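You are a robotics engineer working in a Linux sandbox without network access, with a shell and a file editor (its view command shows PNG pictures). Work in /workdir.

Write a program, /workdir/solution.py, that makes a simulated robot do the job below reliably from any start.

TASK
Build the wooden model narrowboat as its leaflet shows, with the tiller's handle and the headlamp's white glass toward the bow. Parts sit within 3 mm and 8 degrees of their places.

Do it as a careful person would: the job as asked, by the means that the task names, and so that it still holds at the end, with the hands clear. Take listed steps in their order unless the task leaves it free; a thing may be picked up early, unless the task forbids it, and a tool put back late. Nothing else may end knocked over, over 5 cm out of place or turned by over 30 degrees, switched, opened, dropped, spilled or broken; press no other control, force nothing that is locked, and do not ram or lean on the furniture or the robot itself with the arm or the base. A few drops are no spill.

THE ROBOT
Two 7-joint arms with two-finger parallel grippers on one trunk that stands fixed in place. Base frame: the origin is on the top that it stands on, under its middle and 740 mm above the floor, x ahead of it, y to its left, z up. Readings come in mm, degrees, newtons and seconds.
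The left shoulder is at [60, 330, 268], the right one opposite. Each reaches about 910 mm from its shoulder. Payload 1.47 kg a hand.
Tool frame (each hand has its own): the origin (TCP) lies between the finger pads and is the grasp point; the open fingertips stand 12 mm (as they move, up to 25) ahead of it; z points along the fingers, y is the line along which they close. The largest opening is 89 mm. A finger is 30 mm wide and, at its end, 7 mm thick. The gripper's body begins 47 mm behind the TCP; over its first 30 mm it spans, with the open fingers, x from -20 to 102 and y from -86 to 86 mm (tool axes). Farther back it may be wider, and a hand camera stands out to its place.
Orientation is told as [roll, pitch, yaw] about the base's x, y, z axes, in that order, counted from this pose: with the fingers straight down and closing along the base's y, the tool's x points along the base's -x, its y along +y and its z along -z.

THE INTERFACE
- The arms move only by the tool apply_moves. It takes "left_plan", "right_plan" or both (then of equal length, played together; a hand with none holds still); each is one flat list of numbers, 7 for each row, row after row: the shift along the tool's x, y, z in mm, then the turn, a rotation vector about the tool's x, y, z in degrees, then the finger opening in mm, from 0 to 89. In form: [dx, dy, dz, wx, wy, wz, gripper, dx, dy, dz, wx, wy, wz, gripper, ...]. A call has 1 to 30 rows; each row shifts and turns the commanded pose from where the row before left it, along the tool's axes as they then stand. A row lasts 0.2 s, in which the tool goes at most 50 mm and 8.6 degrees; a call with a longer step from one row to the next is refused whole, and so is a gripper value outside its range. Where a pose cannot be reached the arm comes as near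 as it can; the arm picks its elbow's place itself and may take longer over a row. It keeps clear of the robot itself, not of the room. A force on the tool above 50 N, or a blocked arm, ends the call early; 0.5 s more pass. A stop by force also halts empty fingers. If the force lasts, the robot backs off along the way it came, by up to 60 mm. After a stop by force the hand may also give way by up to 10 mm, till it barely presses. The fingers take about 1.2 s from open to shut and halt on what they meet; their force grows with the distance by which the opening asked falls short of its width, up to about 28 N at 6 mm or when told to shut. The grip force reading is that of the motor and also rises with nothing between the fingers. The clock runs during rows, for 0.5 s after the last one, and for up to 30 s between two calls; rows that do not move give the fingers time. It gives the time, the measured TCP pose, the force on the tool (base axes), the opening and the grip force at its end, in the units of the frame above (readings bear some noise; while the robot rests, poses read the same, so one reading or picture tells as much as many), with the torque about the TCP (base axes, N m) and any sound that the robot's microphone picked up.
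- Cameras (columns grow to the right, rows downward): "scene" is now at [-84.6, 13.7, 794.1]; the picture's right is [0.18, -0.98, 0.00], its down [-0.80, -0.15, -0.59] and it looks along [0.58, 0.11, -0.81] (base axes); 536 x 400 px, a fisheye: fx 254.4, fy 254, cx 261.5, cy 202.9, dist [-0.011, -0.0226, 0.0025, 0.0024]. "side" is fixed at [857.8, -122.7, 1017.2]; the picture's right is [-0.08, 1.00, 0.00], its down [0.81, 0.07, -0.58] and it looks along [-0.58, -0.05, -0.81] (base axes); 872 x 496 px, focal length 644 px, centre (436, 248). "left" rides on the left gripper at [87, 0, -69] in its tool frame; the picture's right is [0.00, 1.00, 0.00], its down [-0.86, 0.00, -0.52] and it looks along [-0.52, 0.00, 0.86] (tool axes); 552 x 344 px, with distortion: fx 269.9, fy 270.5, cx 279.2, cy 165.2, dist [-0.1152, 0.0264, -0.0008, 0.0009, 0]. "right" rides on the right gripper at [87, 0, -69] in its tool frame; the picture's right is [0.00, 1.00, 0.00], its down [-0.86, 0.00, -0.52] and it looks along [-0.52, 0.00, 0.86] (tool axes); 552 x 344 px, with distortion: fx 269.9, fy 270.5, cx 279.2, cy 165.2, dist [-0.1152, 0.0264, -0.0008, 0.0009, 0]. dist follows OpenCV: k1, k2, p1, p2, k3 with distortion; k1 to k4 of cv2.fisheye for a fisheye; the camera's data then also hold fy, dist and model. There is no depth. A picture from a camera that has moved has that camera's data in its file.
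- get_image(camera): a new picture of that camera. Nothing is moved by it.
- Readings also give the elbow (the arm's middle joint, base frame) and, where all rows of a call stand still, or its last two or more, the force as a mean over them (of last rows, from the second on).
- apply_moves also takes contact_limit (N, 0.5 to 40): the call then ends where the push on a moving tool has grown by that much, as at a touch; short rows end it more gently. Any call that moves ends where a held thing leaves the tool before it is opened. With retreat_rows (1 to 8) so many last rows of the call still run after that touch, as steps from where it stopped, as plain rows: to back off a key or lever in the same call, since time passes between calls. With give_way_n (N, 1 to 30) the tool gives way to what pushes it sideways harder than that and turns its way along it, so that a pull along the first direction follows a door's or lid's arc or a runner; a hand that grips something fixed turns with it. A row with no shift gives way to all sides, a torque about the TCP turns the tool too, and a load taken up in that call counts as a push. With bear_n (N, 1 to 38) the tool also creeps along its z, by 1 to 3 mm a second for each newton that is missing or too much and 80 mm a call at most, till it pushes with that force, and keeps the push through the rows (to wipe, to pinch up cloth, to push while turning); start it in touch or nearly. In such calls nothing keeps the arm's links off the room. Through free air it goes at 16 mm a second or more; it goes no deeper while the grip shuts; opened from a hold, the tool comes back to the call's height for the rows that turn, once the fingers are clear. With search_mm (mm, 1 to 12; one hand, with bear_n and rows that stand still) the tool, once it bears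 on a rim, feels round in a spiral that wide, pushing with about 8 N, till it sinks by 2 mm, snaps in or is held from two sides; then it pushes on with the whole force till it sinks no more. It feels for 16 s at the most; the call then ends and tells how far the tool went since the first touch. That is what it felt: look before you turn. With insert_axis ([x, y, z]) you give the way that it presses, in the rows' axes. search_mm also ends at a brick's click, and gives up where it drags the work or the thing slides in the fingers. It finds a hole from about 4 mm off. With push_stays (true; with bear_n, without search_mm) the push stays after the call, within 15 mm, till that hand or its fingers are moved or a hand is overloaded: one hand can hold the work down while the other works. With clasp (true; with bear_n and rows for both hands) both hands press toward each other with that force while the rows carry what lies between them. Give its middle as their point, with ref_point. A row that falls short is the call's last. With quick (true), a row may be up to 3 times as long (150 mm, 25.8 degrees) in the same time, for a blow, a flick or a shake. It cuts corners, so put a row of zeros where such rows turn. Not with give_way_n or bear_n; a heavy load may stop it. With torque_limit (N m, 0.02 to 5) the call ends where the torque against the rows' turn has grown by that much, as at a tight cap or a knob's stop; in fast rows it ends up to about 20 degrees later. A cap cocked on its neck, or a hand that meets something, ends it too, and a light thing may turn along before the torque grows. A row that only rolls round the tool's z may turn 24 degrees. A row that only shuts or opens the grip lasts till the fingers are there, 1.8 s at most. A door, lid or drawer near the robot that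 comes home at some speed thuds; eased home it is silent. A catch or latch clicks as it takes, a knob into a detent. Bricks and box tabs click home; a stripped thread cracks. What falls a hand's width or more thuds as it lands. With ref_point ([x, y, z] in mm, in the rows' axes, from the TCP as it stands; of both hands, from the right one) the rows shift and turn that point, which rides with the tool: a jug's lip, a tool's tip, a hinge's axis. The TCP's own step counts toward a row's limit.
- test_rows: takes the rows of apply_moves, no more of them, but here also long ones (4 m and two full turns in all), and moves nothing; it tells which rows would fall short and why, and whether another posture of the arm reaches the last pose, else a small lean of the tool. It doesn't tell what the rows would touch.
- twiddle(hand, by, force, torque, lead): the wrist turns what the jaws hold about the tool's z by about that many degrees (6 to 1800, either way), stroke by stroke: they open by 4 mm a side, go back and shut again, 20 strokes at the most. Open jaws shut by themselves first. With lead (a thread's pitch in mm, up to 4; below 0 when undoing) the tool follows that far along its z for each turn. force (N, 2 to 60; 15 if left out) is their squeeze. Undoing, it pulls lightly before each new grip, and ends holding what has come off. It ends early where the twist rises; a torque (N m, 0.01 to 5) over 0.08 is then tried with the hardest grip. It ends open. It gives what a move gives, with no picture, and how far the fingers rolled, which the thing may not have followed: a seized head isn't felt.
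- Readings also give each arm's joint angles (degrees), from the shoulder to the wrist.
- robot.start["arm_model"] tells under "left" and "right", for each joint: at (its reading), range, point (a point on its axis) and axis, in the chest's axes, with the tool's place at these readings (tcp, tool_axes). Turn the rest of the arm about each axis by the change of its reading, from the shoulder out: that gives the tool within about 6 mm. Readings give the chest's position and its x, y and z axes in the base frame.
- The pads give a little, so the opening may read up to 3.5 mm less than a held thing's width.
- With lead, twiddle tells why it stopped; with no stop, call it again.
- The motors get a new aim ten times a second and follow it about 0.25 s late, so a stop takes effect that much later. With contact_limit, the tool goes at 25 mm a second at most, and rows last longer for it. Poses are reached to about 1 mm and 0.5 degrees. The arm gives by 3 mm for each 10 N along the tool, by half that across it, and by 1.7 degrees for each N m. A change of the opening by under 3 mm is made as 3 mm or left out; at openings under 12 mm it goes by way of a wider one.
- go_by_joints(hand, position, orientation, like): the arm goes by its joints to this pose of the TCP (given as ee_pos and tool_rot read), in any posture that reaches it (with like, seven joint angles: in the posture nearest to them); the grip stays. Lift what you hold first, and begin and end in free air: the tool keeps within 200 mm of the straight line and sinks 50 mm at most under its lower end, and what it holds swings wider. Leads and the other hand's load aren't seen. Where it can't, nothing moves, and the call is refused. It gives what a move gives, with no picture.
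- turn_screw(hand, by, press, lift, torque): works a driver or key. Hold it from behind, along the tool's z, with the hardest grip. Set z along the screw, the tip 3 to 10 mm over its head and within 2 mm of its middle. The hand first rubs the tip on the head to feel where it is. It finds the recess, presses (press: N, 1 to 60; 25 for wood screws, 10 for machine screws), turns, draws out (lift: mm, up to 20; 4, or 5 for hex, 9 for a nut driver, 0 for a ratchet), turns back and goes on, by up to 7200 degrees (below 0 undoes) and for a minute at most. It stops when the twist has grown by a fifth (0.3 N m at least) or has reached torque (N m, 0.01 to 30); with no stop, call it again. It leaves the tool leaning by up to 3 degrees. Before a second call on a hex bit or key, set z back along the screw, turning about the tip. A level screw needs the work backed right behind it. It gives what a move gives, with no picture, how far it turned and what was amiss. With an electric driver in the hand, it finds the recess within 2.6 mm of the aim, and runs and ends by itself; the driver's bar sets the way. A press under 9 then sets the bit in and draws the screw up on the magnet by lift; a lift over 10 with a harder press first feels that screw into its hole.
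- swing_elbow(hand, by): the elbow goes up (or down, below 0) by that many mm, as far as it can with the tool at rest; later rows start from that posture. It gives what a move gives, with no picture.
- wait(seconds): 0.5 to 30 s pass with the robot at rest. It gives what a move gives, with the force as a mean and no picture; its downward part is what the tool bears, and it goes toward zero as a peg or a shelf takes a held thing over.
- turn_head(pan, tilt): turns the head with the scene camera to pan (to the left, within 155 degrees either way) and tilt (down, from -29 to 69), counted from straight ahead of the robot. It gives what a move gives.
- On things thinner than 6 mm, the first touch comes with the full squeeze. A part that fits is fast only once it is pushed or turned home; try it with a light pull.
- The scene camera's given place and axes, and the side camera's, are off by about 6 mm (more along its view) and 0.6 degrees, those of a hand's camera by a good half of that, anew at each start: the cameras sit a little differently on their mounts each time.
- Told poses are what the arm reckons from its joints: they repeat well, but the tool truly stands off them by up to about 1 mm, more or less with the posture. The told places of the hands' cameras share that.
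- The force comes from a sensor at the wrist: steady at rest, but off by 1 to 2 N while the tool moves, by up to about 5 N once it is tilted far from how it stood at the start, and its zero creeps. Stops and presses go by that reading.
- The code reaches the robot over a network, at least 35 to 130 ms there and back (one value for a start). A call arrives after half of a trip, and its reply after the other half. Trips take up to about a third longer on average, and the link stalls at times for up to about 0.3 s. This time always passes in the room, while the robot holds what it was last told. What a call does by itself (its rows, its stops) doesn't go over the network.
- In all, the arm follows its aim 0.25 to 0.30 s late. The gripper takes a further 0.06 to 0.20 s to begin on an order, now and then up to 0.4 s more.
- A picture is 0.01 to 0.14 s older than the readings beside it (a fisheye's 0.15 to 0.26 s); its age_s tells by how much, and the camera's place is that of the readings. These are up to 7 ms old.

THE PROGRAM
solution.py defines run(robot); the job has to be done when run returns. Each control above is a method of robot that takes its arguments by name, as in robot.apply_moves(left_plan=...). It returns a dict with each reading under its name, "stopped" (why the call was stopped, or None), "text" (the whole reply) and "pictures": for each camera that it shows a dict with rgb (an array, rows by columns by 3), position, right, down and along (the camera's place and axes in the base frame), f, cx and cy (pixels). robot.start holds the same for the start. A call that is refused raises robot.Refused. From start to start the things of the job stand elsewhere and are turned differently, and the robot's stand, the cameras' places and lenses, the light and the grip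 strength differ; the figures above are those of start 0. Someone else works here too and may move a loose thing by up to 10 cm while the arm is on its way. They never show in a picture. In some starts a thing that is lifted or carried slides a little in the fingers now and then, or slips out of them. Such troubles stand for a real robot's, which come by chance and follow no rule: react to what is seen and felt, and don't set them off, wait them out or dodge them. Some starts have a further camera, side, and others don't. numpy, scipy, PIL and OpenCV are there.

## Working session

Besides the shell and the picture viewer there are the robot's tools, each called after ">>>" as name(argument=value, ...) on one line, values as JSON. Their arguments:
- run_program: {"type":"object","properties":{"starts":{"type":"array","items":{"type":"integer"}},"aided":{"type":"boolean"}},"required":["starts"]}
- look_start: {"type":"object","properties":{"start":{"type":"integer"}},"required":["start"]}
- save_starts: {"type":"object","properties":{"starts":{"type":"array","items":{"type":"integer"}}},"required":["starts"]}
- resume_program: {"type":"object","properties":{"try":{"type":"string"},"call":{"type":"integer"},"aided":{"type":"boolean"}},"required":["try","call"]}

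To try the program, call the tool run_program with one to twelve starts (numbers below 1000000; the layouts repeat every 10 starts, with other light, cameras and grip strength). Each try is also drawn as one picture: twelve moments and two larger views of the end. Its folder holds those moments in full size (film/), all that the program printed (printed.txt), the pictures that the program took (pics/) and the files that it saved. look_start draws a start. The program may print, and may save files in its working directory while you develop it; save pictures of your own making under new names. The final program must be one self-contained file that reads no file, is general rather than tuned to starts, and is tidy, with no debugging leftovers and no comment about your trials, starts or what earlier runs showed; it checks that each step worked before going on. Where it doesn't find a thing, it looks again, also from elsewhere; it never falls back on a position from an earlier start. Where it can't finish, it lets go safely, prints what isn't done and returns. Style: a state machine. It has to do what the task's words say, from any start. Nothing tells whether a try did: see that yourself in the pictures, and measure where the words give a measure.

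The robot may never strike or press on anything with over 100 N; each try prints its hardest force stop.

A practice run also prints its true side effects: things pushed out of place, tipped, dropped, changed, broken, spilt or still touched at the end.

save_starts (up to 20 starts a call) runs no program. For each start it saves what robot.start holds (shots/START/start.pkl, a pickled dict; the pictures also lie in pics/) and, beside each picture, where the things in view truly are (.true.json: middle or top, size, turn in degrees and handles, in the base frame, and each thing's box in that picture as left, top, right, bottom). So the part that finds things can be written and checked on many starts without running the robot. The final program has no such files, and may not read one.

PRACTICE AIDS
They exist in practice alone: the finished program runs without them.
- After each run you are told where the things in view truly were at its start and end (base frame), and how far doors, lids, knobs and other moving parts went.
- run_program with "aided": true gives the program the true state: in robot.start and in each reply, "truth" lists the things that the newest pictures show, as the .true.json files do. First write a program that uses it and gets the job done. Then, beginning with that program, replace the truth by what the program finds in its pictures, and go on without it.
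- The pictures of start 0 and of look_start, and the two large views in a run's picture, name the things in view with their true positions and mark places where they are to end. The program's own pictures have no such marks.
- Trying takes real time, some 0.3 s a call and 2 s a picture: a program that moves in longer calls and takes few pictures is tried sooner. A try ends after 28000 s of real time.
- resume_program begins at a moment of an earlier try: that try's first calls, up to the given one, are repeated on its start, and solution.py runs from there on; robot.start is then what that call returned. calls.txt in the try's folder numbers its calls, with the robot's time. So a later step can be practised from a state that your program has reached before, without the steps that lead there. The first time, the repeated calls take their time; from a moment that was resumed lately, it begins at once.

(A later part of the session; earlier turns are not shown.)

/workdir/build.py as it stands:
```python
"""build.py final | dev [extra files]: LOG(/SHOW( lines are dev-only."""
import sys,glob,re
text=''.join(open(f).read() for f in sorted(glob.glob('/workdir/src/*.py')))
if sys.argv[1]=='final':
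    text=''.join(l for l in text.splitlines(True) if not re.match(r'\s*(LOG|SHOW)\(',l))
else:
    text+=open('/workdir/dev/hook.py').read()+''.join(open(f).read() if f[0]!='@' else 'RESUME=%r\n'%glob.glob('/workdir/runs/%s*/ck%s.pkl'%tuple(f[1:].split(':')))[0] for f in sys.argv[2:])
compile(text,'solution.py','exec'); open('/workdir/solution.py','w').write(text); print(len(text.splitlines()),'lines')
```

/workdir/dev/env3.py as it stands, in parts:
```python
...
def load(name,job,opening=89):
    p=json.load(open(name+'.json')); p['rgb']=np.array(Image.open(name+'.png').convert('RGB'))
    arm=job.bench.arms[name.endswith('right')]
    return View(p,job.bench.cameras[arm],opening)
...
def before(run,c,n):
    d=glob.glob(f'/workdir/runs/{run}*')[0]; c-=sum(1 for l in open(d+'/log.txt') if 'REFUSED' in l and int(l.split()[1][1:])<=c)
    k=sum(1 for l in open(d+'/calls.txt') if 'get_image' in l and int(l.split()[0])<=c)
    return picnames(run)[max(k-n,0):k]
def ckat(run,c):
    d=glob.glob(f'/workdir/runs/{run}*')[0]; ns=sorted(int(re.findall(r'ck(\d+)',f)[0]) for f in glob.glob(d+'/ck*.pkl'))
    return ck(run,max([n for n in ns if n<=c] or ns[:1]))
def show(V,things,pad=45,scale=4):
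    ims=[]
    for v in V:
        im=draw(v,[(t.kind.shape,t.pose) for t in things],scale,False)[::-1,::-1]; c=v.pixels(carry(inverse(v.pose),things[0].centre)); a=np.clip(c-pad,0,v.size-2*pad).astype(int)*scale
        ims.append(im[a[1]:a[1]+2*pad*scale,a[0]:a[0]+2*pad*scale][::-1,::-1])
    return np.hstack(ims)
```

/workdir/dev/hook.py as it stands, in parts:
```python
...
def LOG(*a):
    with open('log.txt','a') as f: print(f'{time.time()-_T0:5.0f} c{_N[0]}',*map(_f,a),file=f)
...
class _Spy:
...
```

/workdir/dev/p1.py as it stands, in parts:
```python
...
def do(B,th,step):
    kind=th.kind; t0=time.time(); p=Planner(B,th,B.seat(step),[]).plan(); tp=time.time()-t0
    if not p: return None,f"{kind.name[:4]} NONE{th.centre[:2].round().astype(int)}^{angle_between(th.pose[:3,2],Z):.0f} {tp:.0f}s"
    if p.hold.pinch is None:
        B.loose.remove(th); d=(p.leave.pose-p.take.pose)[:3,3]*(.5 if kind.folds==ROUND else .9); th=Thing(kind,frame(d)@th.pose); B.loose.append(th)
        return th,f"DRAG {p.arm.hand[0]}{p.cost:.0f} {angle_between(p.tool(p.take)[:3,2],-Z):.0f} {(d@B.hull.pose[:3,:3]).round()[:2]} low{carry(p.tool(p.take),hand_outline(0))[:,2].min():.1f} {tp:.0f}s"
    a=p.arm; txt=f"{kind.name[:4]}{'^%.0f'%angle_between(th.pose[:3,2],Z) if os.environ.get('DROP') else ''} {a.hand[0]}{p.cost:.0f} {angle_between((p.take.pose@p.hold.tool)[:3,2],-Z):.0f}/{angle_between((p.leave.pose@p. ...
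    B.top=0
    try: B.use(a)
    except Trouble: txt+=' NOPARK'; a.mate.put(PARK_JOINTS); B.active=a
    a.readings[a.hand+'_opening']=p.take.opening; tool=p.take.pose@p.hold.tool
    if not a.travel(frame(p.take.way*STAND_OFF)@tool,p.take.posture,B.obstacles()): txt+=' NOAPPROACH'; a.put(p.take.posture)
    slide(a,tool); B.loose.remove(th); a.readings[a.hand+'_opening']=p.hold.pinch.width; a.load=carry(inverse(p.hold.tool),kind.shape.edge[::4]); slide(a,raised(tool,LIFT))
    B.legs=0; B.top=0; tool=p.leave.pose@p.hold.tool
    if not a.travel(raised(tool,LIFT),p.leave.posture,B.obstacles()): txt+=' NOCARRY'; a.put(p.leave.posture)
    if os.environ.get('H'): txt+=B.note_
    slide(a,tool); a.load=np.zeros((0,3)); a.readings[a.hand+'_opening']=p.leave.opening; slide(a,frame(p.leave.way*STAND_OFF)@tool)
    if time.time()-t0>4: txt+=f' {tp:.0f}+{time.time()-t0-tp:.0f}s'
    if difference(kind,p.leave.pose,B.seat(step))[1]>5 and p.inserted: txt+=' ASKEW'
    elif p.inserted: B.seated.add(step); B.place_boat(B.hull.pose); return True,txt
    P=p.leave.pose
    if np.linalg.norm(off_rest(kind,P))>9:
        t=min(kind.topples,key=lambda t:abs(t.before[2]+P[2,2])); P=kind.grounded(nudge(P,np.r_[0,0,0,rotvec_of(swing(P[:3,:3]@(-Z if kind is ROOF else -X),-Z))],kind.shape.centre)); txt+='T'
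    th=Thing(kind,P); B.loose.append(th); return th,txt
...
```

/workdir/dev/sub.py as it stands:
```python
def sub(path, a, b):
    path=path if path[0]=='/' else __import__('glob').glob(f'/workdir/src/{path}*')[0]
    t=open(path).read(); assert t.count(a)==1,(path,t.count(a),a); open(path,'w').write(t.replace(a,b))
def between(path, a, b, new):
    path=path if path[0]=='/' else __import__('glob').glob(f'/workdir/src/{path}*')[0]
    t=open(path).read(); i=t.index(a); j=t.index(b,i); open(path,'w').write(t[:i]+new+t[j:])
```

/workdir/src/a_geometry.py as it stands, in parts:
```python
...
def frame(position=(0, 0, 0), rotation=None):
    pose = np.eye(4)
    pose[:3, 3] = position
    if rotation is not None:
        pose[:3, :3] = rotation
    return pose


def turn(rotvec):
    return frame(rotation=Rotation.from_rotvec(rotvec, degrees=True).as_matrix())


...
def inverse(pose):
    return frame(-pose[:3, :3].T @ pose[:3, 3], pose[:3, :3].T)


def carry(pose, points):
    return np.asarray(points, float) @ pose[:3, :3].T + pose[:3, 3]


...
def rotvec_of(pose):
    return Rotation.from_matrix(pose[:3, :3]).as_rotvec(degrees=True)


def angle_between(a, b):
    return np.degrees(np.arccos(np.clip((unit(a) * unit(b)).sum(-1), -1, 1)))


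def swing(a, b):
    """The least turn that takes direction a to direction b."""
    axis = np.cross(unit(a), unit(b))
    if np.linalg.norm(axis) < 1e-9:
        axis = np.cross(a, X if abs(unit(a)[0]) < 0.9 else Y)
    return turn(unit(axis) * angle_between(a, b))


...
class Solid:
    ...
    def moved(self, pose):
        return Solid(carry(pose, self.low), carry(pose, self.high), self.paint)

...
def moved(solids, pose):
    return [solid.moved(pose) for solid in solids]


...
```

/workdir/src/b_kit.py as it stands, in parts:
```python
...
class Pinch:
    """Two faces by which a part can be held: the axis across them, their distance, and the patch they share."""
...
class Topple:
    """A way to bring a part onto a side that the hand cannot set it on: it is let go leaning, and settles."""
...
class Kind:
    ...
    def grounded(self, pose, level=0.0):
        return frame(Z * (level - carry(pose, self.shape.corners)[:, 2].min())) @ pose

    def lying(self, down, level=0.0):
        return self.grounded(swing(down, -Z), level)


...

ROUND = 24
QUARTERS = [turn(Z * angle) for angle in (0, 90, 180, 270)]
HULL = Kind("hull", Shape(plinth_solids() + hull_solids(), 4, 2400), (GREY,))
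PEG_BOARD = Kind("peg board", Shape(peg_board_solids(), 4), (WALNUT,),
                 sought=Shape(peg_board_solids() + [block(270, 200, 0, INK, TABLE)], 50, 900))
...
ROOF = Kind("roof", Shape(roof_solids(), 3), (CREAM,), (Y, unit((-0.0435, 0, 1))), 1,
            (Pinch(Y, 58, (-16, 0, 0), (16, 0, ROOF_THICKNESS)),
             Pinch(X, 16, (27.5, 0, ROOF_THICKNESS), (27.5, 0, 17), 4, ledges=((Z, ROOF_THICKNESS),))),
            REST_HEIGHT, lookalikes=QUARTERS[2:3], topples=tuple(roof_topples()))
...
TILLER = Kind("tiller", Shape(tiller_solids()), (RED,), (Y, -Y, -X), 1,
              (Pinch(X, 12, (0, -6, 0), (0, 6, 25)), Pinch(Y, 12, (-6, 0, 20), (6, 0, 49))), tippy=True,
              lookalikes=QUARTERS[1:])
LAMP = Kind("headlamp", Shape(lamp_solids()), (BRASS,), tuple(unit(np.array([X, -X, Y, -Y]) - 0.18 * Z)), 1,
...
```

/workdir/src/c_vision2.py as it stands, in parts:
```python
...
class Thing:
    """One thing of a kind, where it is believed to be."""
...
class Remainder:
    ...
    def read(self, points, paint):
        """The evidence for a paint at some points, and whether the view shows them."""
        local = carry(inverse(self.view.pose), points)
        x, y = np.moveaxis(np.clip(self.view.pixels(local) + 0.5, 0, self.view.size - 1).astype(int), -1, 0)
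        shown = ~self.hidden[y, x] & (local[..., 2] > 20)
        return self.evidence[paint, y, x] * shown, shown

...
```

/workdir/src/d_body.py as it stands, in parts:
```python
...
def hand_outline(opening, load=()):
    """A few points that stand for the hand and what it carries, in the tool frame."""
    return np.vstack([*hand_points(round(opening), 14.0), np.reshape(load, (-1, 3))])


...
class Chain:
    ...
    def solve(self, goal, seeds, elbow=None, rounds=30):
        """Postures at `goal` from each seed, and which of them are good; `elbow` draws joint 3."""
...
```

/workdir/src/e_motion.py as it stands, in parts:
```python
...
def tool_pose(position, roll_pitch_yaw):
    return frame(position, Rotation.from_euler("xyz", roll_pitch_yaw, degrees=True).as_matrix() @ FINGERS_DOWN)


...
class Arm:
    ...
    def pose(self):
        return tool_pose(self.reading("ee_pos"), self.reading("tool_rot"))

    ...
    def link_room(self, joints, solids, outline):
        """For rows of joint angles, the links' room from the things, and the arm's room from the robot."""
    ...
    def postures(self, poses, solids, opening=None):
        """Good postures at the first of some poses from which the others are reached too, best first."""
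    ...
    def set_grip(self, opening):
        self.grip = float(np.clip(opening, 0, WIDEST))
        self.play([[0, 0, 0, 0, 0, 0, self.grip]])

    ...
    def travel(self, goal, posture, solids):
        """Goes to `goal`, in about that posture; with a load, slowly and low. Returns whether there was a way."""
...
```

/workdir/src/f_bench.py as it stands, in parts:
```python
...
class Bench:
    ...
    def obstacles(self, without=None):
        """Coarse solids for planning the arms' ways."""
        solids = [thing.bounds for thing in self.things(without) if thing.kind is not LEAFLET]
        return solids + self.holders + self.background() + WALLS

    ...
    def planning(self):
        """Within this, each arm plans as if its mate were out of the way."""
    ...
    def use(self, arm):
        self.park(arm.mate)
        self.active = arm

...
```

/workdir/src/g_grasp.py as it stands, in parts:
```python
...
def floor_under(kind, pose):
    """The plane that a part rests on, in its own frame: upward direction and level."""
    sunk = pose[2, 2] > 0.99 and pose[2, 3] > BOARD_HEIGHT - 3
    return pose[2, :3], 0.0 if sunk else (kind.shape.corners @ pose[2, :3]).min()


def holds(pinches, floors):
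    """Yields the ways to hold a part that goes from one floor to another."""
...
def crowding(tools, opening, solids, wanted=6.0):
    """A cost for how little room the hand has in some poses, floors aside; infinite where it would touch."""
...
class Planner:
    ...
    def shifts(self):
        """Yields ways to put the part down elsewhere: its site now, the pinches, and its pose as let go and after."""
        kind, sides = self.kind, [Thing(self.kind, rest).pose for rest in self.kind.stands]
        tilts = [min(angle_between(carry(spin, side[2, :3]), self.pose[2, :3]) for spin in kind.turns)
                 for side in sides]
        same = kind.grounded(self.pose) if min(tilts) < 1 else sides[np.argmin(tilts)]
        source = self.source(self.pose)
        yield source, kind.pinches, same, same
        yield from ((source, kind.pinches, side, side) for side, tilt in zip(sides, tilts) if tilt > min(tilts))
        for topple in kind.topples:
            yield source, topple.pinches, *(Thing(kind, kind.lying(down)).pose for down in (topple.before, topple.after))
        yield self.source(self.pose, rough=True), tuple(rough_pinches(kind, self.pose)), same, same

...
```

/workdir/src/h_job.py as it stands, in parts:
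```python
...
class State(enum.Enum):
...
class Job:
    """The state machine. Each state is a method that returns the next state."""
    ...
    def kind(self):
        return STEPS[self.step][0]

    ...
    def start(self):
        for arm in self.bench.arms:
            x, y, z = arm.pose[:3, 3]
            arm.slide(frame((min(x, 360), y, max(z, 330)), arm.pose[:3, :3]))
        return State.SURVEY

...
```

```bash
cd /workdir && cat src/c_vision2.py
```

```text
# ---------------------------------------------------------------- finding things

FIELD = np.array([(-80, -700), (680, 700)])  # corners of the area in which things are sought
CERTAIN = 0.66  # a merit that needs no second look
PLAIN = 0.78  # a merit that overrules what was believed to lie in the same place
LEAFLET_MARGIN = Solid(*(box((x - 1, x + 1), (-210, 210), (z, z + 1), GREY).low for x, z in ((-1, 0), (10, 24))), GREY)
COLOURS = (RED, GREEN, BLUE, ORANGE, YELLOW, BRASS)
# For each paint of the large things, the paints that cannot be mistaken for it.
STANDING_OUT = {RED: (CREAM, GREEN, BLUE), GREEN: (CREAM, RED, BLUE), BLUE: (CREAM, RED, GREEN), PINE: (),
                CREAM: (*COLOURS, BLACK), BLACK: (*COLOURS, CREAM), GREY: COLOURS, WALNUT: COLOURS, WHITE: ()}


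class Thing:
    """One thing of a kind, where it is believed to be."""

    def __init__(self, kind, pose, merit=0.0):
        if kind is RING and pose[2, 2] < 0:
            pose = nudge(pose, np.r_[0, 0, 0, 180 * pose[:3, 0]], kind.shape.centre)
        if kind.folds == ROUND:
            up = pose[2, :3]
            pose = pose @ turn(Z * np.degrees(np.arctan2(up[1], up[0])))
        self.kind, self.pose, self.merit = kind, pose, merit
        self.solids = moved(kind.shape.solids, pose)
        self.centre = carry(pose, kind.shape.centre)
        self.bounds = box(*zip(kind.shape.corners.min(0), kind.shape.corners.max(0)), GREY).moved(pose)

    def share_inside(self, other):
        """How much of its surface, pegs aside, lies well within another thing."""
        skin = self.kind.shape.skin[self.kind.shape.skin[:, 2] > 0]
        return (other.kind.shape.clearance(carry(inverse(other.pose) @ self.pose, skin)) < -1).mean()

    def overlaps(self, other):
        return (max(self.share_inside(other), other.share_inside(self)) > 0.15
                or np.linalg.norm(self.centre - other.centre) < 9)


def off_rest(kind, pose):
    """The turn that sets a part square on the side that it comes nearest to resting on."""
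    ups = np.array([carry(spin, rest[2, :3]) for rest in kind.rests for spin in kind.turns]) @ pose[:3, :3].T
    return rotvec_of(swing(ups[ups[:, 2].argmax()], Z))


def rested(kind, pose):
    """The pose, set square on the side that it nearly rests on and on the table that it nearly touches."""
    if np.linalg.norm(off_rest(kind, pose)) < 7:
        pose = nudge(pose, np.r_[0, 0, 0, off_rest(kind, pose)], kind.shape.centre)
    grounded = kind.grounded(pose)
    return grounded if pose[2, 3] - grounded[2, 3] < 2.5 else pose


def solids_of(things):
    """The solids of the things that can hide a part; none is sought behind the leaflet."""
    return [solid for thing in things if thing.kind is not LEAFLET for solid in thing.solids]


def cover(view, outlines):
    """The pixels within the convex outlines of some sets of points, and just round them."""
    mask, seen = np.zeros(view.size[::-1], np.uint8), inverse(view.pose)
    for points in outlines:
        local = carry(seen, points)
        if (local[:, 2] > 20).sum() > 2:
            pixels = np.clip(view.pixels(local[local[:, 2] > 20]), -2000, 2000)
            cv2.fillConvexPoly(mask, cv2.convexHull(np.rint(pixels).astype(np.int32)), 1)
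    return cv2.dilate(mask, np.ones((5, 5))) > 0


class Remainder:
    """What a view shows besides the fingers and the things that are known."""

    def __init__(self, view, known):
        self.view, self.evidence = view, view.evidence.astype("f4")
        self.solids = solids_of(known)
        large = [solid for thing in known if not thing.kind.small for solid in thing.solids]
        large += [LEAFLET_MARGIN.moved(thing.pose) for thing in known if thing.kind is LEAFLET]
        expected = cast(large, view.pose[:3, 3], view.rays(view.grid))[1].reshape(view.grid.shape[:2])
        small = [carry(thing.pose, thing.kind.shape.edge) for thing in known if thing.kind.small]
        covers = [(cover(view, small), ())]
        for paint, others in STANDING_OUT.items():
            mask = cv2.resize((expected == paint).astype(np.uint8), view.size, interpolation=cv2.INTER_NEAREST)
            covers.append((cv2.dilate(mask, np.ones((6, 6))) > 0, others))
        self.ground = self.evidence[TABLE] > 0
        for covered, others in covers:
            for paint in set(range(TABLE)) - set(others):
                np.minimum(self.evidence[paint], -0.2, out=self.evidence[paint], where=covered)
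            self.ground |= covered
        self.hidden = cover(view, [solid.corners for solid in [*view.fingers, *TRUNK]])
        self.hidden[[0, -1]] = self.hidden[:, [0, -1]] = True
        self.evidence[:, self.hidden] = 0

    def painted(self, kind):
        speck = np.ones((2, 2) if kind.small else (5, 5))
        gap = np.ones([2 * int(900 / max(self.view.pose[2, 3], 130)) + 1] * 2)
        mask = (self.evidence[list(kind.keys)].max(0) > 0.6).astype(np.uint8)
        return cv2.morphologyEx(cv2.morphologyEx(mask, cv2.MORPH_OPEN, speck), cv2.MORPH_CLOSE, gap)

    def patches(self, kind):
        """For each patch that could be a thing of that kind: how likely it is one, its pixel, and its place."""
        view, shape = self.view, kind.shape
        count, labels, stats, middles = cv2.connectedComponentsWithStats(self.painted(kind))
        if count == 1:
            return
        eye, rays = view.pose[:3, 3], view.rays(middles[1:])
        behind = eye[2] + np.minimum(cast(self.solids, eye, rays)[0], 1e4) * np.minimum(rays[:, 2], -0.1)
        spots = view.on_level(middles[1:], np.maximum(behind, 0)[:, None] + 12)
        scale = np.linalg.norm(spots - eye, axis=1) / view.focal[0]
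        share = stats[1:, 4] * scale ** 2 / (shape.skin_area * np.isin(shape.skin_paint, kind.keys).sum() / 3)
        within = ((spots[:, :2] > FIELD[0]) & (spots[:, :2] < FIELD[1])).all(1)
        short = stats[1:, 2:4].max(1) * scale < 4 * shape.radius
        for k in np.flatnonzero(within & short & (share > 0.12) & (share < 5)):
            patch = (labels == k + 1).astype(np.uint8)
            around = cv2.dilate(patch, np.ones((15, 15))) > cv2.dilate(patch, np.ones((7, 7)))
            ground = (self.ground[around & ~self.hidden].sum() + 1) / ((around & ~self.hidden).sum() + 2)
            yield min(share[k], 1 / share[k]) * (ground ** 3 if kind.small else 1), middles[k + 1], spots[k]

    def read(self, points, paint):
        """The evidence for a paint at some points, and whether the view shows them."""
        local = carry(inverse(self.view.pose), points)
        x, y = np.moveaxis(np.clip(self.view.pixels(local) + 0.5, 0, self.view.size - 1).astype(int), -1, 0)
        shown = ~self.hidden[y, x] & (local[..., 2] > 20)
        return self.evidence[paint, y, x] * shown, shown

    def denies(self, kind, spot):
        """Whether the view shows that place plainly, and none of the kind's paints there."""
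        points = spot + np.mgrid[-8:9:4, -8:9:4, 0:1].reshape(3, -1).T
        return self.read(points, TABLE)[0].min() > -0.9 and all(
            shown.all() and evidence.max() < 0.3 for evidence, shown in (self.read(points, key) for key in kind.keys))

    def score(self, shape, rotations, places, step):
        """How well the paints of every so many points of a shape match in each of many poses."""
        view, seen = self.view, inverse(self.view.pose)
        rotations = (seen[:3, :3] @ rotations).transpose(0, 2, 1)
        points = shape.skin[::step] @ rotations + carry(seen, places)[:, None]
        facing = -(shape.skin_normal[::step] @ (rotations @ unit(points.mean(1))[:, :, None]))[..., 0]
        spots = np.clip(view.pixels(points.astype("f4")) + 0.5, 0, view.size - 1).astype(int)
        return (np.maximum(facing, 0) * self.evidence[shape.skin_paint[::step], spots[..., 1], spots[..., 0]]).sum(1)


def rough_poses(kind, remainders, starts, tumbled):
    """The best poses near some starting ones, sought by sliding and turning them: on their level, or any way."""
    shape, random = kind.shape, np.random.default_rng(0)
    headings = np.arange(0, 360 / (2 if kind.folds == 2 else 1), 30)
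    turned = [(k, nudge(start, np.r_[0, 0, 0, Z * heading], shape.centre)) for k, start in enumerate(starts)
              for heading in (headings[:1] if kind.folds == ROUND and abs(start[2, 2]) > 0.99 else headings)]
    origins, poses = map(np.array, zip(*turned))
    rotations, centres = poses[:, :3, :3], poses[:, :3, :3] @ shape.centre + poses[:, :3, 3]
    brood, step = 16 if kind.small and not tumbled else 32, len(shape.skin) // 110 + 1
    stride = min(shape.radius, 80) / 3 if tumbled else shape.radius / 3
    spread = np.array([stride, stride, 0.6 * stride * tumbled, 14 * tumbled, 14 * tumbled, 14])
    for size in np.geomspace(1, 0.08, 12 if tumbled else 7):
        steps = random.normal(0, size, (len(centres), brood, 6)) * spread
        steps *= random.uniform(0.3 - 0.3 * tumbled, 1.3, steps.shape) * (np.arange(brood) > 0)[:, None]
        spins = Rotation.from_rotvec(steps[..., 3:].reshape(-1, 3), degrees=True).as_matrix().reshape(-1, brood, 3, 3)
        tried, middles = spins @ rotations[:, None], centres[:, None] + steps[..., :3]
        middles[..., 2] = np.maximum(middles[..., 2], (tried[..., 2, :] @ (shape.centre - shape.corners).T).max(-1))
        places = (middles - tried @ shape.centre).reshape(-1, 3)
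        scores = sum(part.score(shape, tried.reshape(-1, 3, 3), places, step if size > 0.3 else 1)
                     for part in remainders).reshape(-1, brood)
        rows = np.argsort(-scores.max(1))
        leaders = np.sort(np.unique(origins[rows], return_index=True)[1])
        rows = np.r_[rows[leaders], np.delete(rows, leaders)][:max(16, int(0.75 * len(rows)))]
        best = rows, scores[rows].argmax(1)
        origins, rotations, centres, scores = origins[rows], tried[best], middles[best], scores[best]
    kept = []
    for origin, rotation, centre, score in zip(origins, rotations, centres, scores):
        pose = frame(centre - rotation @ shape.centre, rotation)
        if score > max(0, 0.65 * scores[0]) and all(
                (origin != k and not tumbled) or difference(kind, pose, other)[1] > 24 for k, other in kept):
            kept.append((origin, pose))
    return [pose for _, pose in kept[:len(starts) + (4 if kind.small else 1)]]


def difference(kind, a, b):
    """Distance and angle between two poses of a kind, as far as they can be told apart."""
    apart = gap_between(a, b, kind.shape.centre)[0]
    if kind.folds == ROUND:
        angle = angle_between(a[:3, 2], b[:3, 2])
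        return apart, min(angle, 180 - angle) if kind is RING else angle
    return apart, min(gap_between(a @ spin, b)[1] for spin in kind.turns)


def holes_amiss(shape, pose, views, screens):
    """The share of a shape's telling spots in plain view that lack their hole or have one too many."""
    cross, wrong = np.array([X, Y, -X, -Y]), []
    for view, (point, normal, hole) in itertools.product(views, shape.spots):
        points = carry(pose, point + np.vstack([0 * X, 1.8 * cross, 7.5 * cross]))
        if unit(view.pose[:3, 3] - points[0]) @ pose[:3, :3] @ normal > 0.4 and view.shows(points, screens).all():
            light = view.sample(view.colours, view.pixels(carry(inverse(view.pose), points))[None])[0].max(1)
            wrong.append((light[:5].min() < 0.7 * np.median(light[5:])) != hole)
    return np.mean(wrong or [0])


def merit_of(shape, pose, views, screens):
    """From 0 to 1, how well the pictures bear a pose out: by its edges, paints and holes, and what lies round it."""
    edges, spill, paints = [], [], []
    for view in views:
        index, pixels, normals, sides = outline(view, shape, pose, screens, 2.5)
        if len(index) < 6:
            continue
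        shift, clear = find_edges(view, pixels, normals, sides, 2)
        telling = (sides[0] != sides[1]) & (sides != PINE).all(0)
        edges += list(((clear > 0.1) * np.exp(-0.5 * (shift / 0.9) ** 2))[telling])
        outside = pixels + np.where(sides[0] < 0, -4, 4)[:, None] * normals
        spill += list(view.paint_at(outside, sides.max(0))[telling & (sides.min(0) < 0)] > 0.5)
        skin = carry(pose, shape.skin)
        facing = (unit(view.pose[:3, 3] - skin) * (shape.skin_normal @ pose[:3, :3].T)).sum(1) > 0.3
        bare = facing & (shape.skin_paint != PINE) & view.shows(skin, screens, 2)
        paints += list(view.paint_at(view.pixels(carry(inverse(view.pose), skin[bare])), shape.skin_paint[bare]))
    if min(len(edges), len(spill), len(paints)) < 10:
        return 0.0
    return (np.mean(edges) * (1 - 0.7 * np.mean(spill)) * np.clip(0.5 + 0.6 * np.mean(paints), 0, 1)
            * (1 - 0.5 * holes_amiss(shape, pose, views, screens)))


def seeing(views, kind, pose, most=3):
    """The views that show most of a thing, nearest first."""
    points = carry(pose, kind.shape.skin[::len(kind.shape.skin) // 24])
    shares = [view.shows(points).mean() for view in views]
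    ranks = [np.linalg.norm(view.pose[:3, 3] - points.mean(0)) / (share + 0.01) for view, share in zip(views, shares)]
    return [views[k] for k in np.argsort(ranks) if shares[k] > (0.4 if kind.small else 0.2)][:most]


def sharpen(kind, pose, views, screens, tumbled=False):
    """The thing near a rough pose, fitted to its edges."""
    lift, tilt = (5, 8) if tumbled else (1.5, 6) if kind.small else (0.25, 0.4)
    belief = stiffness((8, 8, lift), (tilt, tilt, 12 if kind.small else 5))
    pose = refine(kind.shape, pose, views, belief, screens, (8, 5, 3, 2, 1.5)).pose
    pose = min([pose] + [pose @ flip for flip in kind.flips], key=lambda pose: holes_amiss(kind.shape, pose, views, screens))
    sunken = carry(pose, kind.shape.corners)[:, 2].min() < -6
    return Thing(kind, pose, 0.0 if sunken else merit_of(kind.shape, pose, views, screens))


def sightings(kind, remainders):
    """Each patch of a kind's paints once, the likeliest first: how likely, its view, its pixel and its place."""
    patches = [(fit * 0.3 ** sum(kind.small and other.denies(kind, spot) for other in remainders if other is not part),
                part.view, pixel, spot) for part in remainders for fit, pixel, spot in part.patches(kind)]
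    kept = []
    for fit, view, pixel, spot in sorted(patches, key=lambda patch: -patch[0]):
        if fit > 0.08 and all(np.linalg.norm(spot - other) > kind.shape.radius + 6 for *_, other in kept):
            kept.append((fit, view, pixel, spot))
    return kept


def explain(kind, view, pixel, remainders, screens, tumbled):
    """The thing of that kind that best explains the patch at a pixel, or None."""
    eye, ray = view.pose[:3, 3], view.rays(pixel)[0]
    rests = kind.rests + ([frame(Z * kind.perch)] if kind.perch else [])
    depth, _, normal = cast(screens, eye, ray[None])
    level = (eye + depth[0] * ray)[2] if normal[0, 2] > 0.9 else 0
    if tumbled:
        downs = [down for down in itertools.product((-1, 0, 1), repeat=3) if 0 < np.abs(down).sum() < 3
                 and (kind.folds == 1 or down[1] >= 0) and (kind.folds != ROUND or down[0] == 0)]
        rests = [kind.lying(down, level) for down in downs]
    elif level:
        rests += [raised(rest, level) for rest in [*kind.rests, np.eye(4)]]
    centres = [carry(rest, kind.shape.centre) for rest in rests]
    starts = [frame(view.on_level(pixel, centre[2])[0] - centre) @ rest for rest, centre in zip(rests, centres)]
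    views = [part.view for part in remainders]
    near = views if tumbled else [view] + seeing(views, kind, starts[0])

    def best(poses):
        return max((sharpen(kind, pose, seeing(views, kind, pose) or [view], screens, tumbled) for pose in poses),
                   key=lambda thing: thing.merit, default=None)

    thing = best(rough_poses(kind, [part for part in remainders if part.view in near], starts, tumbled)[:10])
    other = thing and best(thing.pose @ spin for spin in kind.lookalikes)
    return other if other and other.merit > thing.merit else thing


def discover(kinds, views, known, near=None, tumbled=False):
    """The things of some kinds that the views show besides those known; each patch goes to the kind it fits best.

    They are sought lying on one of their sides or, if `tumbled`, leaning any way.
    """
    remainders, screens, offers = [Remainder(view, known) for view in views], solids_of(known), []
    for kind in kinds:
        places = [place for place in sightings(kind, remainders)
                  if near is None or np.linalg.norm((place[3] - near)[:2]) < 20 + kind.shape.radius + 30 * tumbled]
        for _, view, pixel, _ in places[:4]:
            thing = explain(kind, view, pixel, remainders, screens, tumbled)
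            if thing and thing.merit > 0.3:
                offers.append(thing)
                if thing.merit > CERTAIN and not kind.small:
                    break
    found = []
    for thing in sorted(offers, key=lambda offer: -offer.merit):
        wanted = sum(other.kind is thing.kind for other in found) < thing.kind.count
        standing = [other for other in known if thing.merit < PLAIN or other.kind in FIXTURES]
        if wanted and not any(thing.overlaps(other) for other in found + standing):
            found.append(thing)
    return found


def identify(kinds, views, known, spot):
    """The thing of one of some kinds that close views show at a place, however it lies; or None."""
    found = discover(kinds, views, known, spot)[:1]
    merit = max([thing.merit for thing in found] + [0.4])
    if merit < 0.85 and (len(kinds) <= 2 or (found and merit < CERTAIN)):
        leaning = discover(kinds if len(kinds) <= 2 else [found[0].kind], views, known, spot, tumbled=True)
        found = [thing for thing in leaning if thing.merit > merit + 0.05] + found
    return next((thing for thing in found if thing.merit > 0.4), None)


def find_fixture(kind, views, known, cell=6):
    """A large thing that stands level, found by matching its top against maps of the whole field; or None."""
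    shape, remainders = kind.sought, [Remainder(view, known) for view in views]
    grid = np.moveaxis(np.mgrid[FIELD[0, 0]:FIELD[1, 0]:cell, FIELD[0, 1]:FIELD[1, 1]:cell, 0:1], 0, -1)[:, :, 0]
    upward = shape.skin_normal[:, 2] > 0.3
    layers = np.c_[shape.skin_paint, np.rint(shape.skin[:, 2] / 8) * 8].astype(int)
    rim, headings, (rows, columns) = int(shape.radius / cell) + 12, np.arange(0, 360, 4), grid.shape[:2]
    scores = np.zeros((len(headings), rows, columns), "f4")
    for paint, height in np.unique(layers[upward], axis=0):
        points = shape.skin[upward & (layers == (paint, height)).all(1)]
        evidence, shown = np.sum([part.read(grid + Z * height, paint) for part in remainders], axis=0)
        chart = np.pad(evidence / (shown + 0.3), rim).astype("f4")
        for score, heading in zip(scores, headings):
            for i, j in np.rint(carry(turn(Z * heading), points)[:, :2] / cell).astype(int) + rim:
                score += chart[i:i + rows, j:j + columns]
    things = []
    for _ in range(3):
        k, row, column = np.unravel_index(scores.argmax(), scores.shape)
        pose = flat(*grid[row, column, :2], headings[k])
        things.append(sharpen(kind, pose, seeing(views, kind, pose) or views, solids_of(known)))
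        alike = (headings - headings[k] + 20) % 360 <= 40
        scores[alike, max(row - 4, 0):row + 5, max(column - 4, 0):column + 5] = -np.inf
    best = max(things, key=lambda thing: thing.merit)
    return best if best.merit > 0.3 else None
```

```bash
cd /workdir && python - <<'E'
import cv2,glob,numpy as np
d='/workdir/runs/029_start83'
fs=sorted(glob.glob(d+'/pics/*right.png'))
exec(open('/workdir/dev/env3.py').read())
J=ckat('029_start83',675); names=before('029_start83',675,3)
V=[load(n,J) for n in names]
th=[t for t in J.bench.loose if t.kind is TILLER][0]
print(th.pose.round(2), carry(th.pose,TILLER.shape.corners)[:,2].min(), J.bench.fixtures[PEG_BOARD].centre)
cv2.imwrite('/workdir/v/a.png',show(V,[th],45,5))
E
```

```text
[[  -0.23   -0.85   -0.47  428.89]
 [   0.37   -0.53    0.76 -201.04]
 [  -0.9    -0.      0.44    7.49]
 [   0.      0.      0.      1.  ]] 0.7172753841719981 [ 289.26 -325.52    8.38]
```

View /workdir/v/a.png

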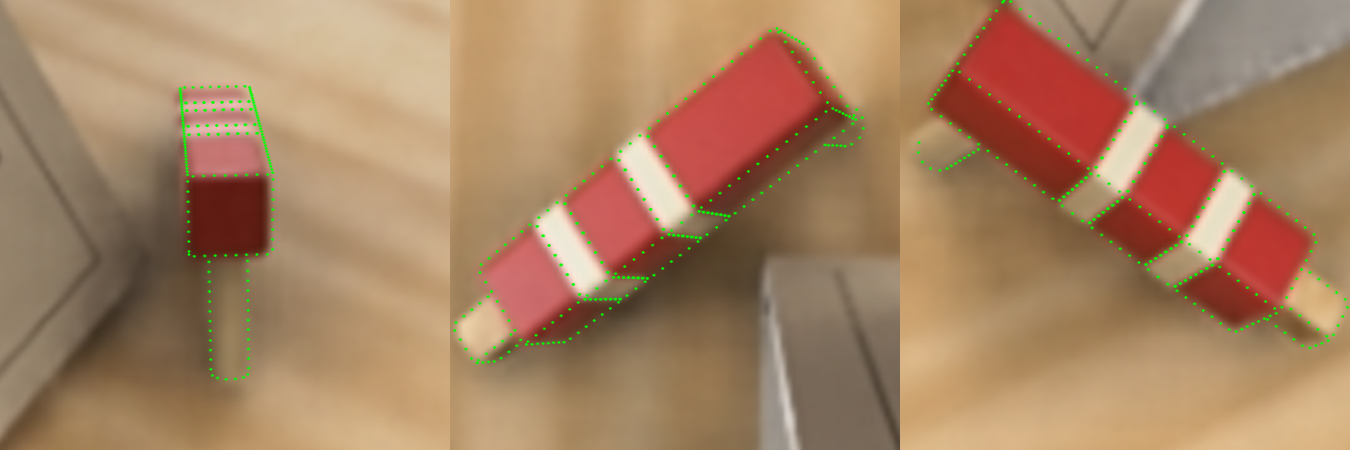

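```bash
cd /workdir && python - <<'E'
exec(open('/workdir/dev/sub.py').read())
sub('b_kit',"""              (Pinch(X, 12, (0, -6, 0), (0, 6, 25)), Pinch(Y, 12, (-6, 0, 20), (6, 0, 49))), tippy=True,
              lookalikes=QUARTERS[1:])""","""              (Pinch(X, 12, (0, -6, 0), (0, 6, 25)), Pinch(Y, 12, (-6, 0, 20), (6, 0, 49)),
               Pinch(Z, 58.3, (-3, -3, 20.15), (3, 3, 20.15), 2)), tippy=True, lookalikes=QUARTERS[1:])""")
E
(DROP=1 REST=2 timeout 560 python dev/p4.py 0,1,2,5,8 til) 2>&1 | tail -8 & (DROP=1 timeout 560 python dev/p4.py 0,8 hea,bow) 2>&1 | tail -16; wait
```

```text
0 till^90 r1066 0/0 DETR[ 485 -402] 24+1s|till^90 r1036 0/0 DET[331 208] 28+3s|till^90 r1028 0/0 DET[349 218] 20+0s|till^90 r1031 0/0 DET[323 101] 13+0s|till^90 r1025 0/0 DET[408 250] 13+0s|till^90 r1022 0/0 DET[398 251] 15+0s|till^90 r1034 0/0 DET[418 254] 13+0s
1 till^90 l144 30/60 11+5s ASKEW|till^0 r29 0/0
2 till^90 r149 0/0 DET[ 472 -439] 11+0s|till^90 r96 60/30 4+1s ASKEW|till^0 r12 0/0
5 till^90 l160 0/0 DET[ 478 -211] 7+1s|till^90 l108 0/90 5+3s ASKEW|till^0 r26 0/0
8 till^90 l148 0/90 7+1s ASKEW|till^0 l47 15/15
0 bow ^90 r194 0/90 DET[ 221 -117] 16+1s|bow ^0 l39 0/0
0 head^0 l46 15/15 2+2s
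0 head^80 l192 30/30 DET[310 188] 25+3s|head^80 l111 60/20 3+1s ASKEW|head^0 l28 0/0
0 head^80 r169 60/60 DET[318 187] 10+4s|head^80 r57 0/80
0 head^80 l268 60/60 DETR[315 204] 15+4s|head^80 l130 15/65 DET[315 195] 9+0s|head^0 l26 0/0
0 head^80 l217 60/60 DETR[311 203] 16+3s|head^80 r88 60/20
8 bow ^90 l141 0/90 DET[272  44] 18+1s|bow ^0 l35 0/0
8 head^0 l52 15/15
8 head^80 r250 60/60 DETR[ 466 -309] 16+0s|head^80 r103 60/20 ASKEW|head^0 r18 0/0
8 head^80 l212 60/60 DETR[ 456 -298] 10+2s|head^80 r71 15/65
8 head^80 l180 30/30 DET[ 465 -291] 7+1s|head^80 r87 60/20
8 head^80 l192 30/30 DETR[ 467 -309] 18+1s|head^80 l82 60/20
```

```bash
cd /workdir && cat > dev/d3.py <<'E'
import sys; A=sys.argv[1:]; sys.argv=sys.argv[:1]; __name__='x'
exec(open('/workdir/dev/p1.py').read())
k=TILLER
a,b=k.stands[2],k.stands[0]
for h in holds(k.pinches[2:],(floor_under(k,a),floor_under(k,b))):
    print(round(h.flaw),angle_between((a@h.tool)[:3,2],-Z).round(),angle_between((b@h.tool)[:3,2],-Z).round(),crowding([a@h.tool],70,moved(k.shape.solids,a)),crowding([b@h.tool],66,moved(k.shape.solids,b)))
print([ (s[2,:3].round(2)) for s in k.stands])
E
python dev/d3.py
```

```text
45 0.0 90.0 0.08714212529452932 inf
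45 0.0 90.0 0.08714212529452932 inf
[array([ 0., -1.,  0.]), array([0., 1., 0.]), array([1., 0., 0.])]
```

```bash
cd /workdir && python - <<'E'
exec(open('/workdir/dev/sub.py').read())
sub('b_kit',"""              (Pinch(X, 12, (0, -6, 0), (0, 6, 25)), Pinch(Y, 12, (-6, 0, 20), (6, 0, 49)),
               Pinch(Z, 58.3, (-3, -3, 20.15), (3, 3, 20.15), 2)), tippy=True, lookalikes=QUARTERS[1:])""","""              (Pinch(X, 12, (0, -6, 0), (0, 6, 25)), Pinch(Y, 12, (-6, 0, 20), (6, 0, 49))), tippy=True,
              lookalikes=QUARTERS[1:], topples=tuple(tiller_topples()))""")
sub('b_kit',"""ROUND = 24
""","""def tiller_topples():
    \"\"\"A tiller whose handle points up is taken by its ends and rolled onto its side.\"\"\"
    by_ends = Pinch(Z, 58.3, (-3, -3, 20.15), (3, 3, 20.15))
    return (Topple(carry(turn(Z * side * 55), -X), -side * Y, (by_ends,)) for side in (-1, 1))


ROUND = 24
""")
sub('g_grasp',"""            yield source, topple.pinches, *(Thing(kind, kind.lying(down)).pose for down in (topple.before, topple.after))
""","""            before = kind.lying(topple.before)
            after = kind.grounded(swing(before[:3, :3] @ topple.after, -Z) @ before)
            yield source, topple.pinches, Thing(kind, before).pose, Thing(kind, after).pose
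""")
sub('/workdir/dev/p1.py',"P[:3,:3]@(-Z if kind is ROOF else -X)","P[:3,:3]@(-Z if kind is ROOF else -Y*np.sign(P[2,1]) if kind is TILLER else -X)")
E
(DROP=1 REST=2 timeout 560 python dev/p4.py 0,1,2,5,8 til) 2>&1 | tail -8 & (DROP=1 timeout 560 python dev/p4.py 0 ven,cab) 2>&1 | tail -16; wait
```

```text
0 vent^0 l43 0/0
0 vent^60 l62 0/60
0 vent^90 l128 15/45 DET[317 198] 5+2s|vent^60 l55 0/60
0 vent^180 r1116 60/15 DET[318 197] 7+1sT|vent^90 r106 0/30 DET[313 198] 5+0s|vent^60 r56 0/60
0 till^90 r153 0/55 DET[ 487 -409] 12+0sT|till^90 l81 60/30 1+4s
1 till^90 l144 30/60 12+5s ASKEW|till^0 r29 0/0
2 till^90 r149 0/0 DET[ 472 -439] 10+0s|till^90 r96 60/30 4+1s ASKEW|till^0 r12 0/0
5 till^90 l160 0/0 DET[ 478 -211] 7+1s|till^90 l108 0/90 5+5s ASKEW|till^0 r26 0/0
8 till^90 l148 0/90 7+1s ASKEW|till^0 l47 15/15
```

```bash
cd /workdir && cat > dev/s4.py <<'E'
def run(robot):
    robot=_Spy(robot); job=Job(robot); _J[:]=[job,State.START]; job.start(); B=job.bench; L,R=B.arms
    cases=[(R,(60,-330),b,lean,spin) for b,lean,spin in ((-75,45,90),(-75,45,0),(-75,60,90),(0,45,90),(0,30,0),(0,55,180))]
    cases+=[(L,(60,-330),b,lean,spin) for b,lean,spin in ((30,30,90),(30,30,0),(0,20,90),(60,45,180))]
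    cases+=[(L,(0,0),b,lean,spin) for b,lean,spin in ((40,40,90),(40,40,0),(0,40,90))]+[(R,(0,0),b,lean,spin) for b,lean,spin in ((40,40,90),(0,50,180))]
    for arm,c,b,lean,spin in cases:
        out=carry(turn(Z*b),X); c=np.array([*c,0.])
        def pose(d,z): return frame(c+out*d+Z*z)@turn(Z*b)@tool_pose((0,0,0),(0,lean,0))@turn(Z*spin)
        B.use(arm); arm.set_grip(36); g=pose(170,110)
        with B.planning(): ps=arm.postures([g,pose(150,35)],B.obstacles(),36)
        if not ps or not arm.travel(g,ps[0][1],B.obstacles()): print(arm.hand,c,b,lean,spin,'no way'); continue
        poses=[pose(150,25)]+[pose(d,25) for d in range(130,39,-5)]
        mv=[inverse(a)@p for a,p in zip([arm.aim,*poses],poses)]
        r=robot.test_rows(**{arm.hand+'_plan':[float(x) for m in mv for x in (*m[:3,3],*rotvec_of(m),36)]})
        j=arm.joints; room=[]
        for p in poses:
            j=arm.chain.solve(p,j,rounds=10)[0][0]; room.append(round(arm.link_room(j,[],hand_outline(36))[0]))
        import re
        LOG(arm.hand,c,b,lean,spin,str(room),'\n',r['text'])
E
python build.py dev dev/s4.py
```

```text
2736 lines
```

>>> run_program(starts=[0], aided=true)

```text
start 0: the program ran to its end; ended at 114 s after 67 calls; force stops 0; side effects: none; picture: runs/030_start0/film.png
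truly, at the start (base frame, mm): model hull middle [210.0, -70.0, 26.0], turned -77.0 degrees; red cabin middle [381.0, 282.0, 21.0], turned 128.0 degrees; blue cabin middle [366.0, 375.0, 17.0], turned -8.0 degrees; green cabin middle [193.0, 228.0, 21.0], turned 97.0 degrees; cabin roof middle [368.0, -77.0, 21.0], turned -82.0 degrees; model chimney middle [424.0, -538.0, 7.0], turned 30.0 degrees; model water can middle [137.0, -500.0, 10.0], turned 63.0 degrees; mushroom vent middle [375.0, -241.0, 12.0], turned -156.0 degrees; mushroom vent middle [515.0, -353.0, 12.0], turned 147.0 degrees; model life ring middle [177.0, -457.0, 5.0], turned 163.0 degrees; model tiller middle [381.0, -346.0, 6.0], turned 152.0 degrees; bow board middle [257.0, -500.0, 32.0], turned -91.0 degrees; model headlamp middle [171.0, -315.0, 18.0], turned -96.0 degrees; model boat leaflet middle [535.0, -63.0, 133.0], turned -91.0 degrees; roof rest middle [368.0, -77.0, 6.0], turned -82.0 degrees; black relay middle [620.0, -370.0, 26.0], turned 0.0 degrees
truly, at the end (base frame, mm): model hull middle [210.0, -70.0, 26.0], turned -77.0 degrees; red cabin middle [381.0, 282.0, 21.0], turned 128.0 degrees; blue cabin middle [366.0, 375.0, 17.0], turned -8.0 degrees; green cabin middle [193.0, 228.0, 21.0], turned 97.0 degrees; cabin roof middle [368.0, -77.0, 21.0], turned -82.0 degrees; model chimney middle [424.0, -538.0, 7.0], turned 30.0 degrees; model water can middle [137.0, -500.0, 10.0], turned 63.0 degrees; mushroom vent middle [375.0, -241.0, 12.0], turned -156.0 degrees; mushroom vent middle [515.0, -353.0, 12.0], turned 147.0 degrees; model life ring middle [177.0, -457.0, 5.0], turned 163.0 degrees; model tiller middle [381.0, -346.0, 6.0], turned 152.0 degrees;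 bow board middle [257.0, -500.0, 32.0], turned -91.0 degrees; model headlamp middle [171.0, -315.0, 18.0], turned -96.0 degrees; roof rest middle [368.0, -77.0, 6.0], turned -82.0 degrees; model boat leaflet middle [535.0, -63.0, 133.0], turned -91.0 degrees
right [  60. -330.    0.] -75 45 0 no way
right [  60. -330.    0.] 0 45 90 no way
right [  60. -330.    0.] 0 30 0 no way
right [  60. -330.    0.] 0 55 180 no way
left [0. 0. 0.] 0 40 90 no way
right [0. 0. 0.] 0 50 180 no way
```

```bash
cd /workdir && cut -c1-520 runs/030_start0/log.txt | head -40
```

```text
    8 c10 right [60.00 -330.00 0.00] -75 45 90 [42, 23, 18, 13, 8, 3, -2, -7, -12, -17, -21, -26, -31, -35, -40, -44, -48, -52, -55, -59] 
 right hand would fall short: row 8, 9, 10, 11, 12, 13, 14, 15, 16, 17, 18, 19, 20 (row 8: the arm would meet the robot's body; short by 4.0 mm and 0.0 degrees; no clear posture reaches the last pose from here)
   10 c14 right [60.00 -330.00 0.00] -75 60 90 [45, 26, 21, 16, 11, 6, 2, -3, -8, -12, -17, -21, -26, -30, -34, -39, -43, -48, -52, -55] 
 right hand would fall short: row 8, 9, 10, 11, 12, 13, 14, 15, 16, 17, 18, 19, 20 (row 8: the arm would meet the robot's body; short by 5.0 mm and 0.0 degrees; no clear posture reaches the last pose from here)
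   20 c27 left [60.00 -330.00 0.00] 30 30 90 [40, 21, 16, 11, 6, 1, -4, -9, -14, -18, -23, -28, -32, -37, -41, -45, -49, -54, -58, -62] 
 left hand would fall short: row 6, 7, 8, 9, 10, 11, 12, 13, 14, 15, 16, 17, 18, 19, 20 (row 6: the arm would meet the robot's body; short by 4.0 mm and 0.0 degrees; no clear posture reaches the last pose from here)
   24 c31 left [60.00 -330.00 0.00] 30 30 0 [20, 1, -4, -9, -13, -18, -22, -26, -31, -34, -38, -41, -44, -46, -48, -51, -52, -54, -56, -56] 
 left hand would fall short: row 5, 6, 7, 8, 9, 10, 11, 12, 13, 14, 15, 16, 17, 18, 19, 20 (row 5: the arm would meet the robot's body; short by 6.0 mm and 0.0 degrees; no clear posture reaches the last pose from here)
   28 c37 left [60.00 -330.00 0.00] 0 20 90 [30, 11, 6, 1, -3, -8, -13, -17, -22, -26, -30, -34, -38, -42, -47, -52, -56, -60, -63, -64] 
 left hand would fall short: row 3, 4, 5, 6, 7, 8, 9, 10, 11, 12, 13, 14, 15, 16, 17, 18, 19, 20 (row 3: the arm would meet the robot's body; short by 7.0 mm and 0.0 degrees; no clear posture reaches the last pose from here)
   32 c42 left [60.00 -330.00 0.00] 60 45 180 [52, 32, 27, 22, 17, 13, 8, 3, -2, -7, -11, -16, -21, -25, -30, -34, -38, -42, -46, -49] 
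 left hand would fall short: row 12, 13, 14, 15, 16, 17, 18, 19, 20 (row 12: the arm would meet the robot's body; short by 7.0 mm and 0.0 degrees; no clear posture reaches the last pose from here)
   34 c46 left [0.00 0.00 0.00] 40 40 90 [9, 3, 1, 0, -1, -1, -2, -2, -2, -2, -2, -4, -9, -14, -19, -23, -28, -33, -34, -36] 
 left hand would fall short: row 11, 12, 13, 14, 15, 16, 17, 18, 19, 20 (row 11: the arm would meet the robot's body; short by 4.0 mm and 0.0 degrees; no clear posture reaches the last pose from here)
   38 c50 left [0.00 0.00 0.00] 40 40 0 [6, 1, 0, 0, -1, -1, 0, 0, 1, 2, 4, 6, 1, -3, -8, -12, -16, -16, -19, -23] 
 left hand would fall short: row 16, 17, 18, 19, 20 (row 16: the arm would meet the robot's body; short by 7.0 mm and 0.0 degrees; no clear posture reaches the last pose from here)
   52 c66 right [0.00 0.00 0.00] 40 40 90 [42, 29, 26, 22, 19, 16, 13, 9, 6, 3, 0, -4, -9, -14, -19, -23, -28, -33, -34, -36] 
 right hand would fall short: row 11, 12, 13, 14, 15, 16, 17, 18, 19, 20 (row 11: the arm would meet the robot's body; short by 4.0 mm and 0.0 degrees; no clear posture reaches the last pose from here)
```

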